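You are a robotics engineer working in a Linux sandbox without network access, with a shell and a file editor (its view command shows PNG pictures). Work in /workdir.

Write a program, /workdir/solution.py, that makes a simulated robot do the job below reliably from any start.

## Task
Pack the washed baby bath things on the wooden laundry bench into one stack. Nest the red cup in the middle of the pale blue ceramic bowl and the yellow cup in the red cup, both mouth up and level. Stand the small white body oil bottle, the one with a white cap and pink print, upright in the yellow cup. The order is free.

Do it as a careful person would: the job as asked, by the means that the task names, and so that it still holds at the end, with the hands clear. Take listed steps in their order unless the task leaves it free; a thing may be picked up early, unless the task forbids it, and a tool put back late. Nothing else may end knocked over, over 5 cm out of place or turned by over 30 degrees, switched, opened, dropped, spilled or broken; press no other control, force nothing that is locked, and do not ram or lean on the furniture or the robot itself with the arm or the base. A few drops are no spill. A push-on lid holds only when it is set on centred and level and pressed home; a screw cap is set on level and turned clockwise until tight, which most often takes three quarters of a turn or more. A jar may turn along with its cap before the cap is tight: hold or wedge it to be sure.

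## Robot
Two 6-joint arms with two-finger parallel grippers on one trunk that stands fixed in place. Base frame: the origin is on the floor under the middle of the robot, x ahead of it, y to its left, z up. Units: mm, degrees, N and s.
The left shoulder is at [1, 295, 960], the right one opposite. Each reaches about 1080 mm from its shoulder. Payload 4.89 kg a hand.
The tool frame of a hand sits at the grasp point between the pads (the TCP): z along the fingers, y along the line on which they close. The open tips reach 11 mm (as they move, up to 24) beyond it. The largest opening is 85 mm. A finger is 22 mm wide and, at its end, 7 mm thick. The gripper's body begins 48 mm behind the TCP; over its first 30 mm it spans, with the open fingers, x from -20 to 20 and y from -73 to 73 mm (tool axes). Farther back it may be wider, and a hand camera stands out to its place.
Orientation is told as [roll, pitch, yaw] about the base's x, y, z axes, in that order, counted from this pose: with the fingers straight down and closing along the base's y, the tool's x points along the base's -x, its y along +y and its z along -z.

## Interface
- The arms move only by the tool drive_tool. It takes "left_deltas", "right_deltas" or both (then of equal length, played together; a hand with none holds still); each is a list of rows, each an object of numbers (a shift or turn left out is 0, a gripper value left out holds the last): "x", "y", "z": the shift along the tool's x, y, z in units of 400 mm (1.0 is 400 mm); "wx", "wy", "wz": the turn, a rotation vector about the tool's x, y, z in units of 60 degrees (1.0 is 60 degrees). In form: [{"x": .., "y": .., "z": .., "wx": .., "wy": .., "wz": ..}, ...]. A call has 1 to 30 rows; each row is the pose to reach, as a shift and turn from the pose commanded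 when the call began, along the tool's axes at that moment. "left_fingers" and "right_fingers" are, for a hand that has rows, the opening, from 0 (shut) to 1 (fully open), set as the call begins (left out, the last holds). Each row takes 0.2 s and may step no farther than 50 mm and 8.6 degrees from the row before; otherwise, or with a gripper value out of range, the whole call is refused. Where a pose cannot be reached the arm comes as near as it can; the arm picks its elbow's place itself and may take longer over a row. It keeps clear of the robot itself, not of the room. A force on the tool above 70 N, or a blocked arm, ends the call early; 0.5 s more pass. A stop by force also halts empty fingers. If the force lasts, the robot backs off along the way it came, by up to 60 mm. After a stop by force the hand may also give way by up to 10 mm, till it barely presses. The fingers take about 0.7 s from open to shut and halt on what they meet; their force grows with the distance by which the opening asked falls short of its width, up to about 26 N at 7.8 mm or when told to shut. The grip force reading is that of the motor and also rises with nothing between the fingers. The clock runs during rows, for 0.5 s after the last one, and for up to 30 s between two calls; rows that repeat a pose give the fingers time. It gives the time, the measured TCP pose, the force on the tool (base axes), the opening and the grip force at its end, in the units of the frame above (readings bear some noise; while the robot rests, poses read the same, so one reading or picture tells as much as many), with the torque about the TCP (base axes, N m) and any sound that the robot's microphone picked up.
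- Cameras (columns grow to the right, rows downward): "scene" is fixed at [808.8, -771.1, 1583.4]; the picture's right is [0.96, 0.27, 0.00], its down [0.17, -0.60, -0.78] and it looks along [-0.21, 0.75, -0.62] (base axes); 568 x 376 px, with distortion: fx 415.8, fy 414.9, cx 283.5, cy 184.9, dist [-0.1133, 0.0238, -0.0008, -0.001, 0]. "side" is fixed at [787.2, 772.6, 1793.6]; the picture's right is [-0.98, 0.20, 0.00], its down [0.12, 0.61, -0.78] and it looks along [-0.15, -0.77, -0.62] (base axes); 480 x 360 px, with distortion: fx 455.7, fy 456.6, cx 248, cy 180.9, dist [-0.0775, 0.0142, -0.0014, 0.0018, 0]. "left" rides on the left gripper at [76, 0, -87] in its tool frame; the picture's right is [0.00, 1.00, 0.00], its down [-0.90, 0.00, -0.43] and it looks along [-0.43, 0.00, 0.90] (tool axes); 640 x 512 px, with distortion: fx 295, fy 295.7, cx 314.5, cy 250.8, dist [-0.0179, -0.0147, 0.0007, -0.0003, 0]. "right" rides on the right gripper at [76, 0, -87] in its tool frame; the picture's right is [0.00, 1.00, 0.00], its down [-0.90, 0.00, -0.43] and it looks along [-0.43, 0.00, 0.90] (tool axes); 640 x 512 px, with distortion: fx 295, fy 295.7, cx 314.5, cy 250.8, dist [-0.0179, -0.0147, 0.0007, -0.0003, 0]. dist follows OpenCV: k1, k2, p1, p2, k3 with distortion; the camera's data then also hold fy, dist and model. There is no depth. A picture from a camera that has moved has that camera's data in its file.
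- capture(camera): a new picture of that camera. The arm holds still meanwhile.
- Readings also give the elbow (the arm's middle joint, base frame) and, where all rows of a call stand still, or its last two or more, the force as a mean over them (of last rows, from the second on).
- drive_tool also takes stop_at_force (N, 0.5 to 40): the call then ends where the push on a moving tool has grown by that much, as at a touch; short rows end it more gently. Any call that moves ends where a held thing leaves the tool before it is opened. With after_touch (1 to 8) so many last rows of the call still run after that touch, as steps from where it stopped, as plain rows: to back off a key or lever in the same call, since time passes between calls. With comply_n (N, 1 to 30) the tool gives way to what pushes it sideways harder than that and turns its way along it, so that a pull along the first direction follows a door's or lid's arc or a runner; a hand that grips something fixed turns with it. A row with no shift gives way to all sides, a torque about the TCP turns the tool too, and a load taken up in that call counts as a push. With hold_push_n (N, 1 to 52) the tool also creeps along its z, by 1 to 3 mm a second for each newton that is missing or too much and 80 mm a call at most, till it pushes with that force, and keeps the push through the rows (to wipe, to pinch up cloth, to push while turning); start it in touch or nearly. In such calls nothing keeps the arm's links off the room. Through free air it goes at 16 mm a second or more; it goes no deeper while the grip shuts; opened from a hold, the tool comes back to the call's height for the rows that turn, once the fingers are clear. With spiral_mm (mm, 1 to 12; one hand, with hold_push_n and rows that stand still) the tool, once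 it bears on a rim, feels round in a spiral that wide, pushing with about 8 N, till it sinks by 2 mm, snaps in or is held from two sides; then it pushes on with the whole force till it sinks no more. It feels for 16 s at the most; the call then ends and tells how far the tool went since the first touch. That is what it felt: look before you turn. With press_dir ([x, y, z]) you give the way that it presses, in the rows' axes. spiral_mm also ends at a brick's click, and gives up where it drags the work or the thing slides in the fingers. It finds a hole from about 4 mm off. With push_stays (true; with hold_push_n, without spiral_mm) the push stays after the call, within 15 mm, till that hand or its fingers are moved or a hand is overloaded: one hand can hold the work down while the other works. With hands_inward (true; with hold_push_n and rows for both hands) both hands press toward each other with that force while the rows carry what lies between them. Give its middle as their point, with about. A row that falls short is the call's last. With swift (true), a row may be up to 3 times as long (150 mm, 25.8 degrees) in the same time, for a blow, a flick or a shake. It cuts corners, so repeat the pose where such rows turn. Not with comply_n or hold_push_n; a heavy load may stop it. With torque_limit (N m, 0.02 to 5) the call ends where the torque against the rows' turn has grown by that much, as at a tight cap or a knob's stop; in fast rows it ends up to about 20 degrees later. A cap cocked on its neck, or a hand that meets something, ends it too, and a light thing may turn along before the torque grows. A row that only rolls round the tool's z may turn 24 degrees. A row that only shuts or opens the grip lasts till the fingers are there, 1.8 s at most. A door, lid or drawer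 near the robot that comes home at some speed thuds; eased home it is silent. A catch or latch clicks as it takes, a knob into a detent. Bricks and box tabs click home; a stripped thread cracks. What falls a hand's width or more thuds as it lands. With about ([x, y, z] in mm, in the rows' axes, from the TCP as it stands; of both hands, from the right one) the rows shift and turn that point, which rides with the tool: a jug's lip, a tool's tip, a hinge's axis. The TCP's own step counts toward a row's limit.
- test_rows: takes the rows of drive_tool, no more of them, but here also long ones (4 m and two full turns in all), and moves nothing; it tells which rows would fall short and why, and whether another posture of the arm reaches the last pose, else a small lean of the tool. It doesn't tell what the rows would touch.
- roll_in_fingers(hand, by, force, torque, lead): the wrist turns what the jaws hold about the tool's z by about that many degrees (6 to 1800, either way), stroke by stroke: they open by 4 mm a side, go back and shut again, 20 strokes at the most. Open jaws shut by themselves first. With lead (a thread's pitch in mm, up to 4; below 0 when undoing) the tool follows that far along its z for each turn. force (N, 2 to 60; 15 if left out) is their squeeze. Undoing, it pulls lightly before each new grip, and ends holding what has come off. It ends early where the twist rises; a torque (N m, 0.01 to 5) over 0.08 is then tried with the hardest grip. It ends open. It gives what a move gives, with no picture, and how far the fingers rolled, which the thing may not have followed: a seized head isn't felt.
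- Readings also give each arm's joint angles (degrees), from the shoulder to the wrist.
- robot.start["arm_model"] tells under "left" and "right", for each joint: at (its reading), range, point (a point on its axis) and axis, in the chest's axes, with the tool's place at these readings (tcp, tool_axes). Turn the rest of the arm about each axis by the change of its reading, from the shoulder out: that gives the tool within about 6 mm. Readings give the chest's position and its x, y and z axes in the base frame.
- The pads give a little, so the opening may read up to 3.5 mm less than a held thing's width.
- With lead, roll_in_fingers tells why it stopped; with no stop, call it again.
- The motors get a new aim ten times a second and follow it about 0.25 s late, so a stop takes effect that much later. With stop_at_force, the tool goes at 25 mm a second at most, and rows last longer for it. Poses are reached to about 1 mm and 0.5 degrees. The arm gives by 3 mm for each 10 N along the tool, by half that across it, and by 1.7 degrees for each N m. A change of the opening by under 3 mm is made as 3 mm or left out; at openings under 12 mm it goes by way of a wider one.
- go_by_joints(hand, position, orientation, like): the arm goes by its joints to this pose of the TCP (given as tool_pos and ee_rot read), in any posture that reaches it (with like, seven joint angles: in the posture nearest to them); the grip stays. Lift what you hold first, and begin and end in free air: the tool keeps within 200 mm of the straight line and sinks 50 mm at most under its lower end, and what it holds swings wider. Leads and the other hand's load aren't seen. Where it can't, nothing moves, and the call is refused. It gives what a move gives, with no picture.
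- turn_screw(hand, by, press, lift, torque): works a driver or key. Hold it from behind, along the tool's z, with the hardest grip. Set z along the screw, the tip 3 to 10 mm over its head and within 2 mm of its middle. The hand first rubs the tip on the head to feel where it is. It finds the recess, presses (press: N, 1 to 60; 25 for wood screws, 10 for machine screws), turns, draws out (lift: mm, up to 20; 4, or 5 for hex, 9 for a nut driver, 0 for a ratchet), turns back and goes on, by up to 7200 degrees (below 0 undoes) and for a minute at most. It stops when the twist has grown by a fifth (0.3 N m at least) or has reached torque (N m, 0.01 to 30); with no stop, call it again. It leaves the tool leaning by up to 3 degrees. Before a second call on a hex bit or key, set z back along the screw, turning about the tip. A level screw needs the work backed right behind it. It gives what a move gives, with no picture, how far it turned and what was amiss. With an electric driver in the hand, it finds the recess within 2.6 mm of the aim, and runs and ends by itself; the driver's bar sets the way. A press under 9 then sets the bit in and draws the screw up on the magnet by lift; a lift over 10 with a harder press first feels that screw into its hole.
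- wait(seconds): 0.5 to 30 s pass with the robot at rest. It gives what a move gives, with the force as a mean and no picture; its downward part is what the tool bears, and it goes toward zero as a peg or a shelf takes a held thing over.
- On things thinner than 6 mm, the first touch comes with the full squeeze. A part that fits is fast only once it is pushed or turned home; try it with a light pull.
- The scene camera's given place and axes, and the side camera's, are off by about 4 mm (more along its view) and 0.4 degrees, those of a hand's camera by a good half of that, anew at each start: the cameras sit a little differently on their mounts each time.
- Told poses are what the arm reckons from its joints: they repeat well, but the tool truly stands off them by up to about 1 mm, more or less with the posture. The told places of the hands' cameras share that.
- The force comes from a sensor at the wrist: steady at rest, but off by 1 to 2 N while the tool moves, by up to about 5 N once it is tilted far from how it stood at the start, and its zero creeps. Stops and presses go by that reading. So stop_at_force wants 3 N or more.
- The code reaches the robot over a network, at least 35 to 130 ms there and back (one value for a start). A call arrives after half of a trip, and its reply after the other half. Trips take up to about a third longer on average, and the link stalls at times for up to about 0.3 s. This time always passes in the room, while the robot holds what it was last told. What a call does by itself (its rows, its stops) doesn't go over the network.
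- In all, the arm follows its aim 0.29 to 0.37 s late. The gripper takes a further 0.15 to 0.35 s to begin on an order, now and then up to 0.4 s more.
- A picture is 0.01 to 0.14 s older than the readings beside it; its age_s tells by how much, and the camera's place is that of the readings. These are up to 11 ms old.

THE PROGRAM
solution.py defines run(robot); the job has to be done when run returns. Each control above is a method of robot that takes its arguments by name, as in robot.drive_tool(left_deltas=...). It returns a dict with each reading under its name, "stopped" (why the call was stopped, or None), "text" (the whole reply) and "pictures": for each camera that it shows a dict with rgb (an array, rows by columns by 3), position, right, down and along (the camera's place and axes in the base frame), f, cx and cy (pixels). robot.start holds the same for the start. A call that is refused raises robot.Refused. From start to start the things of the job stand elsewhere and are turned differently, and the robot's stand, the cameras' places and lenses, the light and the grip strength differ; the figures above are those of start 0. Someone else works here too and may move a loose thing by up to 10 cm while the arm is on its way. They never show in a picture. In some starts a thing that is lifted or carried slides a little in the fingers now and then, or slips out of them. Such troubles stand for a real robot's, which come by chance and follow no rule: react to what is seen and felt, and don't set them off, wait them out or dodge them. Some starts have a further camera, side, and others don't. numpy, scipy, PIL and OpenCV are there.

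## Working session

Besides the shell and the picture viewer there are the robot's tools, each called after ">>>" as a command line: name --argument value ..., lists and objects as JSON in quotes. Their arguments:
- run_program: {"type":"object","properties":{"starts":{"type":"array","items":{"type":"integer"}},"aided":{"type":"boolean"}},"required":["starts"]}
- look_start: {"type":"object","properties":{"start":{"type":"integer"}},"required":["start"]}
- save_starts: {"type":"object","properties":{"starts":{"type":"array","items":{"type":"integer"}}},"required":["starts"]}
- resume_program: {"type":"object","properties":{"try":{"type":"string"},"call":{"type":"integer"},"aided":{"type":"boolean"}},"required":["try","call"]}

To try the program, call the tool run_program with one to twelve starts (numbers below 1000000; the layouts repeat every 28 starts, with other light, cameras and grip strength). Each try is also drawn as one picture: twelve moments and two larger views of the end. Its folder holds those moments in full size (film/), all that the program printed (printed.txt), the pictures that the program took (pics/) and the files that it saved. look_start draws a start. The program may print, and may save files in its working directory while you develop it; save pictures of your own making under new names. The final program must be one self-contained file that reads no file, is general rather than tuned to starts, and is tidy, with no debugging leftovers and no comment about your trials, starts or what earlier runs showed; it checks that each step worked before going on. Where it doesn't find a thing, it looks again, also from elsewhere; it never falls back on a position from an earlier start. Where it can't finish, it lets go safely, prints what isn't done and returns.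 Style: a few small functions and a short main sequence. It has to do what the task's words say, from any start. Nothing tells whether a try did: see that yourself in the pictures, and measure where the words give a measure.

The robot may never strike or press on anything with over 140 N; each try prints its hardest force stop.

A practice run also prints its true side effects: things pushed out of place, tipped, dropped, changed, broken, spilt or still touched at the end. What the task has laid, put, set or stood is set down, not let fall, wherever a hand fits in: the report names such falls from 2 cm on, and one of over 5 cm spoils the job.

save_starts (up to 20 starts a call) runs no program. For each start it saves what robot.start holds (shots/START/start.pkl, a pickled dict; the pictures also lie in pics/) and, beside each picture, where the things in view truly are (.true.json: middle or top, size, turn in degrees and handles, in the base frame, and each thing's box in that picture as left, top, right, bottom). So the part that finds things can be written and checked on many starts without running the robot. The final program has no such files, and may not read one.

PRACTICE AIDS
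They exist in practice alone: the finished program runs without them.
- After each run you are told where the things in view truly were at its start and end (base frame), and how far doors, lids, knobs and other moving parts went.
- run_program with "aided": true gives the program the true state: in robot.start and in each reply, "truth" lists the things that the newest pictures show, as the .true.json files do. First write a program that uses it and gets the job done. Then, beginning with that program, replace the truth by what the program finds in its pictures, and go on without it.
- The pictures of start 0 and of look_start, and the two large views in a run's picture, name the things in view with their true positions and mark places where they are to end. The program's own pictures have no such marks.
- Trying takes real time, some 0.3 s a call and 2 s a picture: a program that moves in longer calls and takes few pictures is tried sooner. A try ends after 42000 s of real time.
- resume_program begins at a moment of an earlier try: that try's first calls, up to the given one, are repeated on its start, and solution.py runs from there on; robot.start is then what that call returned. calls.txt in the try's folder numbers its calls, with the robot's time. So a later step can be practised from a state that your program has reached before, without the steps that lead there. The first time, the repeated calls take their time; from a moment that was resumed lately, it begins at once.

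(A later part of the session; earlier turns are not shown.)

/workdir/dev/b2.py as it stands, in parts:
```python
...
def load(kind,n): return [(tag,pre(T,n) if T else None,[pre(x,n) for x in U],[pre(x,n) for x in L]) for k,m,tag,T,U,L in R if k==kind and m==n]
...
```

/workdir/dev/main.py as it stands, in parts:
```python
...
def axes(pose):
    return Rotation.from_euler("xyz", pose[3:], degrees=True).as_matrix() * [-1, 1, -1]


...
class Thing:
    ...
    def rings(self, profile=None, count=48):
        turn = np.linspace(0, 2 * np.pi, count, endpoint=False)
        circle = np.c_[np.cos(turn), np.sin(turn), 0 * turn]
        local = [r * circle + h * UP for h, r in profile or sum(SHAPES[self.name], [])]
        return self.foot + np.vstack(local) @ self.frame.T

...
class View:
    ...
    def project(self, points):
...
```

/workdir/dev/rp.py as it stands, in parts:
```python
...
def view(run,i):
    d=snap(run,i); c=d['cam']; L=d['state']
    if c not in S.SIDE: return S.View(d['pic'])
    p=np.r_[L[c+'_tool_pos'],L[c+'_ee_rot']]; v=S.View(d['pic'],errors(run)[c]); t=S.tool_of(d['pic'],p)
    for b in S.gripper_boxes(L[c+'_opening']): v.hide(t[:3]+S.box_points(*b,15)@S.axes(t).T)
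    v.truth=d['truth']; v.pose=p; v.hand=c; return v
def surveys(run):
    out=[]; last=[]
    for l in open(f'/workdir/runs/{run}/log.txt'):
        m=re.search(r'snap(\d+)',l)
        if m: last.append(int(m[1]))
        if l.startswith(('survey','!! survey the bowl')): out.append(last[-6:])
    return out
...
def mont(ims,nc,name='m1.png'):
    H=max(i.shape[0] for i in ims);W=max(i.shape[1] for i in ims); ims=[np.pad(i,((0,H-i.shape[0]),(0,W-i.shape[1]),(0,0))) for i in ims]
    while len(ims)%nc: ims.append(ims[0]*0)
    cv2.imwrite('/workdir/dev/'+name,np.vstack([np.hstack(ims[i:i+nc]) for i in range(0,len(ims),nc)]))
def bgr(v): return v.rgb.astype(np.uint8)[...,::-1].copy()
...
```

View /workdir/dev/m1.png

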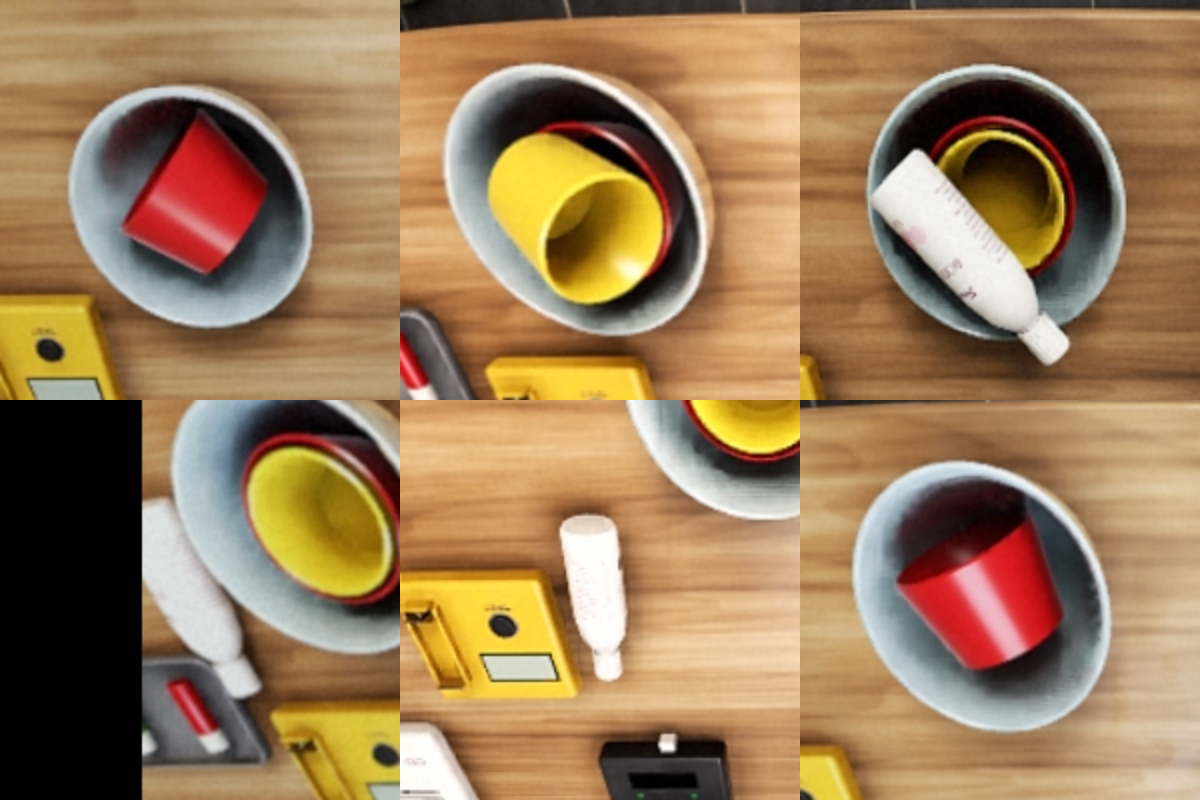

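```bash
cd /workdir/runs; grep -B8 -A6 'survey the left hand' 013_start135/log.txt | cut -c1-300; cd ../dev; python - <<'E'
from rp import *
r='013_start134'; ids=surveys(r)[3]; ims=[]
for i in ids:
    v=view(r,i); im=bgr(v); t=S.Thing('bottle',np.array([607,392,900.]),S.UP)
    for p in v.project(t.rings(count=12)).astype(int): cv2.circle(im,tuple(p.tolist()),1,(0,255,0),-1)
    ims.append(im)
mont(ims,3)
E
```

```text
   57 t122 right [430.1, -479.9, 1199.5] [0.1, -0.2, 0.0] Fz -0.1 open 85.1 0.1  
   58 t126 left [644.8, 79.5, 1239.9] [0.0, -14.8, 0.1] Fz -0.2 open 85.1 0.1  
   59 snap18 left
   60 t127 left [674.9, 10.2, 1239.6] [0.1, -15.4, -0.3] Fz -0.1 open 85.1 0.0  
   61 snap19 left
   62 t129 left [740.1, 39.9, 1239.2] [-0.3, -15.0, 0.3] Fz -0.4 open 85.1 0.2  
   63 snap20 left
   64 t134 left [430.3, 480.6, 1204.2] [0.1, -0.1, -0.1] Fz 0.8 open 85.1 0.0  
!! survey the left hand did not get where it was sent
   65 t137 left [615.8, 209.4, 1257.3] [0.1, -14.6, 0.1] Fz -0.1 open 85.1 0.1  
   66 snap21 left
   67 t138 left [644.5, 140.5, 1260.1] [0.0, -15.2, -0.4] Fz -0.7 open 85.1 0.0  
   68 snap22 left
   69 t140 left [710.5, 170.8, 1259.7] [-0.3, -14.8, 0.2] Fz -0.7 open 85.1 0.1  
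   70 snap23 left
```

View /workdir/dev/m1.png

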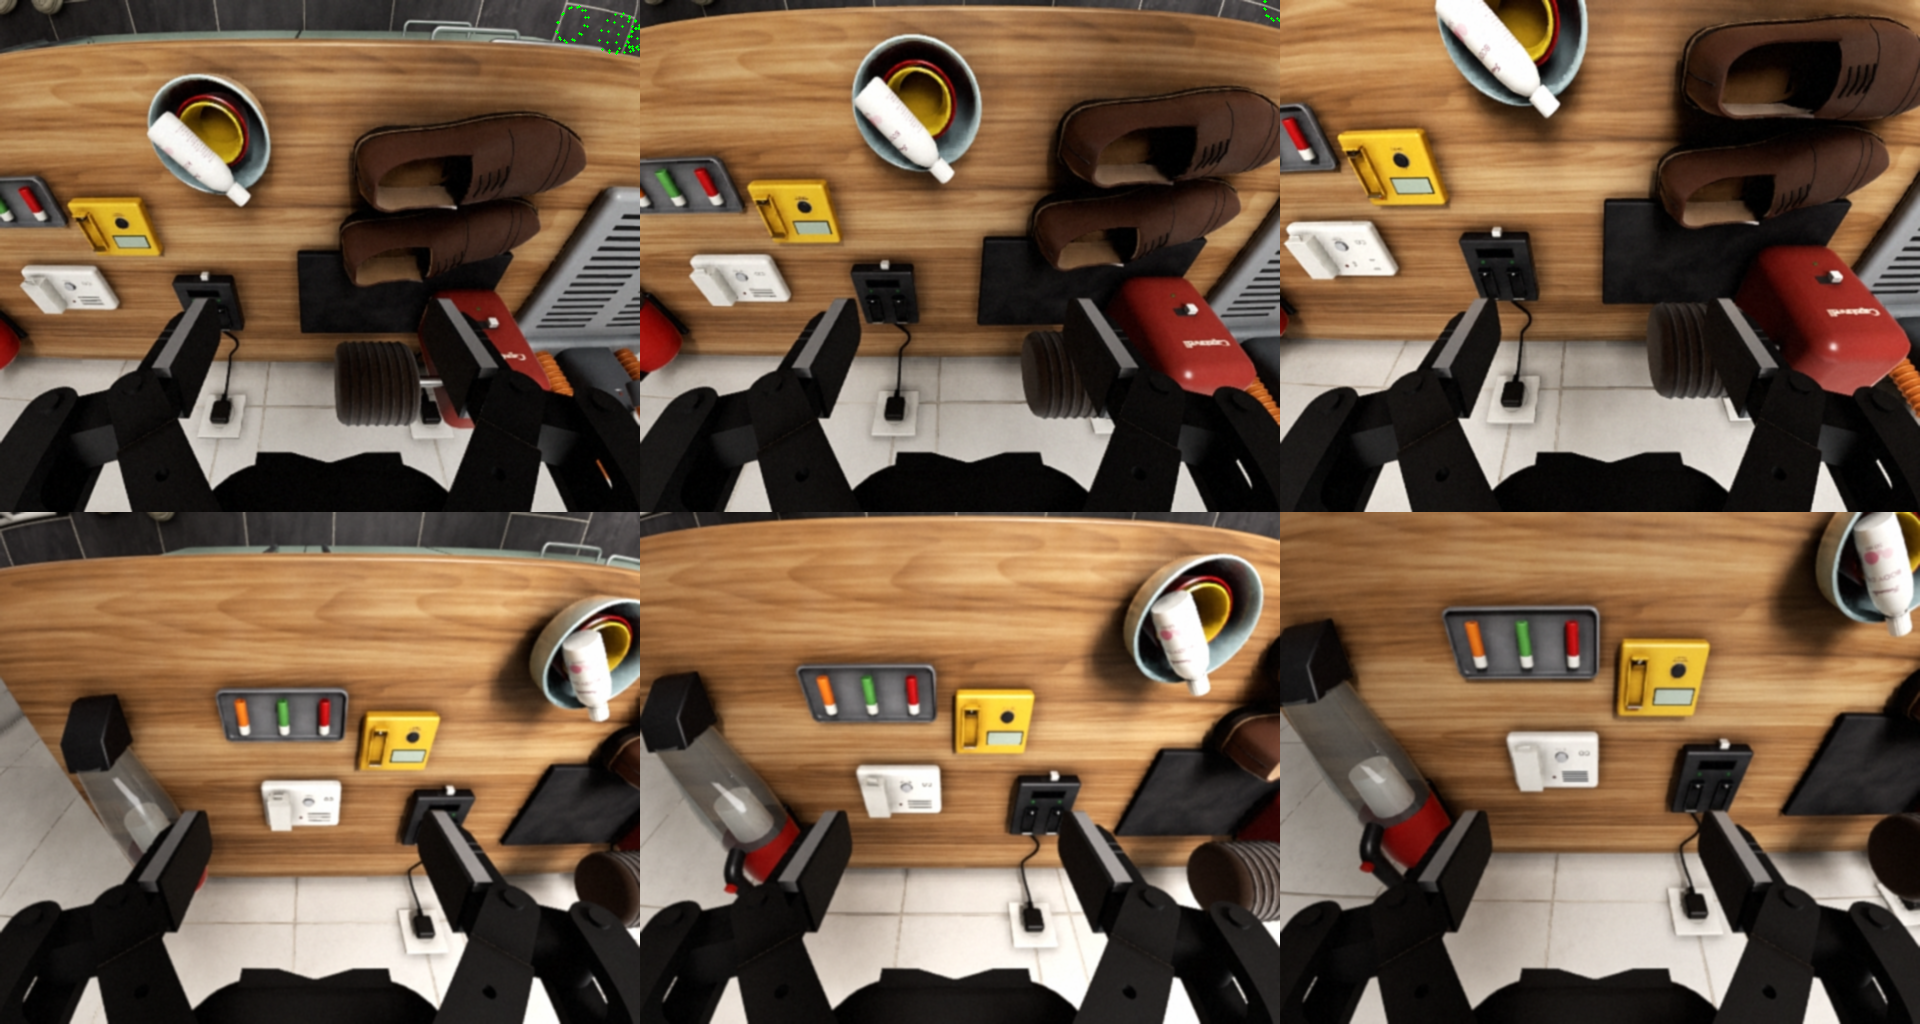

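```bash
cd /workdir/dev; cat > t19.py <<'E'
from rp import *
out=[]
for f in sorted(glob.glob('/workdir/runs/01[023]_*/snap*.pkl')):
    d=pickle.load(open(f,'rb')); c=f.split('_')[-1][:-4]; L=d['state']; p=np.r_[L[c+'_tool_pos'],L[c+'_ee_rot']]
    pic=d['pic']; ax=np.array([pic['right'],pic['down'],pic['along']]); 
    A=np.array([[0,1,0],[-.9,0,-.43],[-.43,0,.9]]); 
    if 'A0' not in globals(): A0=ax@S.axes(p); print(A0, pic.keys())
    R=(np.linalg.inv(A0)@ax).T; pos=pic['position']-R@S.CAMERA_IN_TOOL
    out.append((np.linalg.norm(pos-p[:3]),np.degrees(np.linalg.norm(R-S.axes(p))/2**.5),f[-32:],np.round(pos-p[:3],1)))
e=np.array([o[:2] for o in out]); print(len(e),np.percentile(e,[50,90,99,100],axis=0))
for o in sorted(out,key=lambda o:-o[0])[:8]: print(o)
E
python t19.py; grep -h -E ' (left|right) \[4[23][0-9]\.[0-9], -?4[78]' ../runs/01[023]*/log.txt | awk '{gsub(/[\[\],]/,""); print $4-430, ($5>0?$5-480:$5+480), $6-1200}' | awk '{d=sqrt($1^2+$2^2+$3^2); printf "%.0f\n", d}' | sort -n | uniq -c; cat ../runs/013_start135/calls.txt | sed -n 60,68p | cut -c1-200
```

```text
[[ 9.000e-04  1.000e+00 -1.100e-03]
 [-9.030e-01  3.000e-04 -4.295e-01]
 [-4.295e-01  1.400e-03  9.030e-01]] dict_keys(['position', 'right', 'down', 'along', 'f', 'cx', 'cy', 'fy', 'dist', 'model', 'age_s', 'rgb'])
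1408 [[1.04064005 0.12164863]
 [1.40657973 0.19228068]
 [1.69030142 0.25389867]
 [1.99792412 0.30107178]]
(np.float64(1.9979241205553187), np.float64(0.10353379718263199), 'uns/010_start119/snap39_left.pkl', array([ 1.9, -0.7,  0.3]))
(np.float64(1.8964212985876572), np.float64(0.24758158799422733), 'uns/010_start112/snap20_left.pkl', array([ 1.6, -1. ,  0.1]))
(np.float64(1.8046198107458704), np.float64(0.268174230286003), 'uns/013_start135/snap04_left.pkl', array([ 1. , -1.4,  0.5]))
(np.float64(1.795730036027428), np.float64(0.14574425227779098), 'uns/010_start110/snap00_left.pkl', array([ 1.1, -1.4,  0.1]))
(np.float64(1.794439124631381), np.float64(0.13417357526573123), 'uns/010_start110/snap21_left.pkl', array([ 1.2, -1.2,  0.4]))
(np.float64(1.7801564207747456), np.float64(0.209192142918516), 'uns/013_start135/snap20_left.pkl', array([ 1. , -1.3,  0.8]))
(np.float64(1.7730047510247393), np.float64(0.18114690947589926), 'uns/010_start112/snap03_left.pkl', array([ 1.4, -1. ,  0.2]))
(np.float64(1.7616236787686654), np.float64(0.24324089581592695), 'uns/013_start135/snap23_left.pkl', array([ 0.8, -1.5,  0.1]))
    108 0
    291 1
    205 2
     64 3
     11 4
60 127.3 s drive_tool
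61 127.4 s capture
62 128.8 s drive_tool
63 128.9 s capture
64 133.5 s drive_tool
65 136.8 s drive_tool
66 136.8 s capture
67 138.2 s drive_tool
68 138.3 s capture
```

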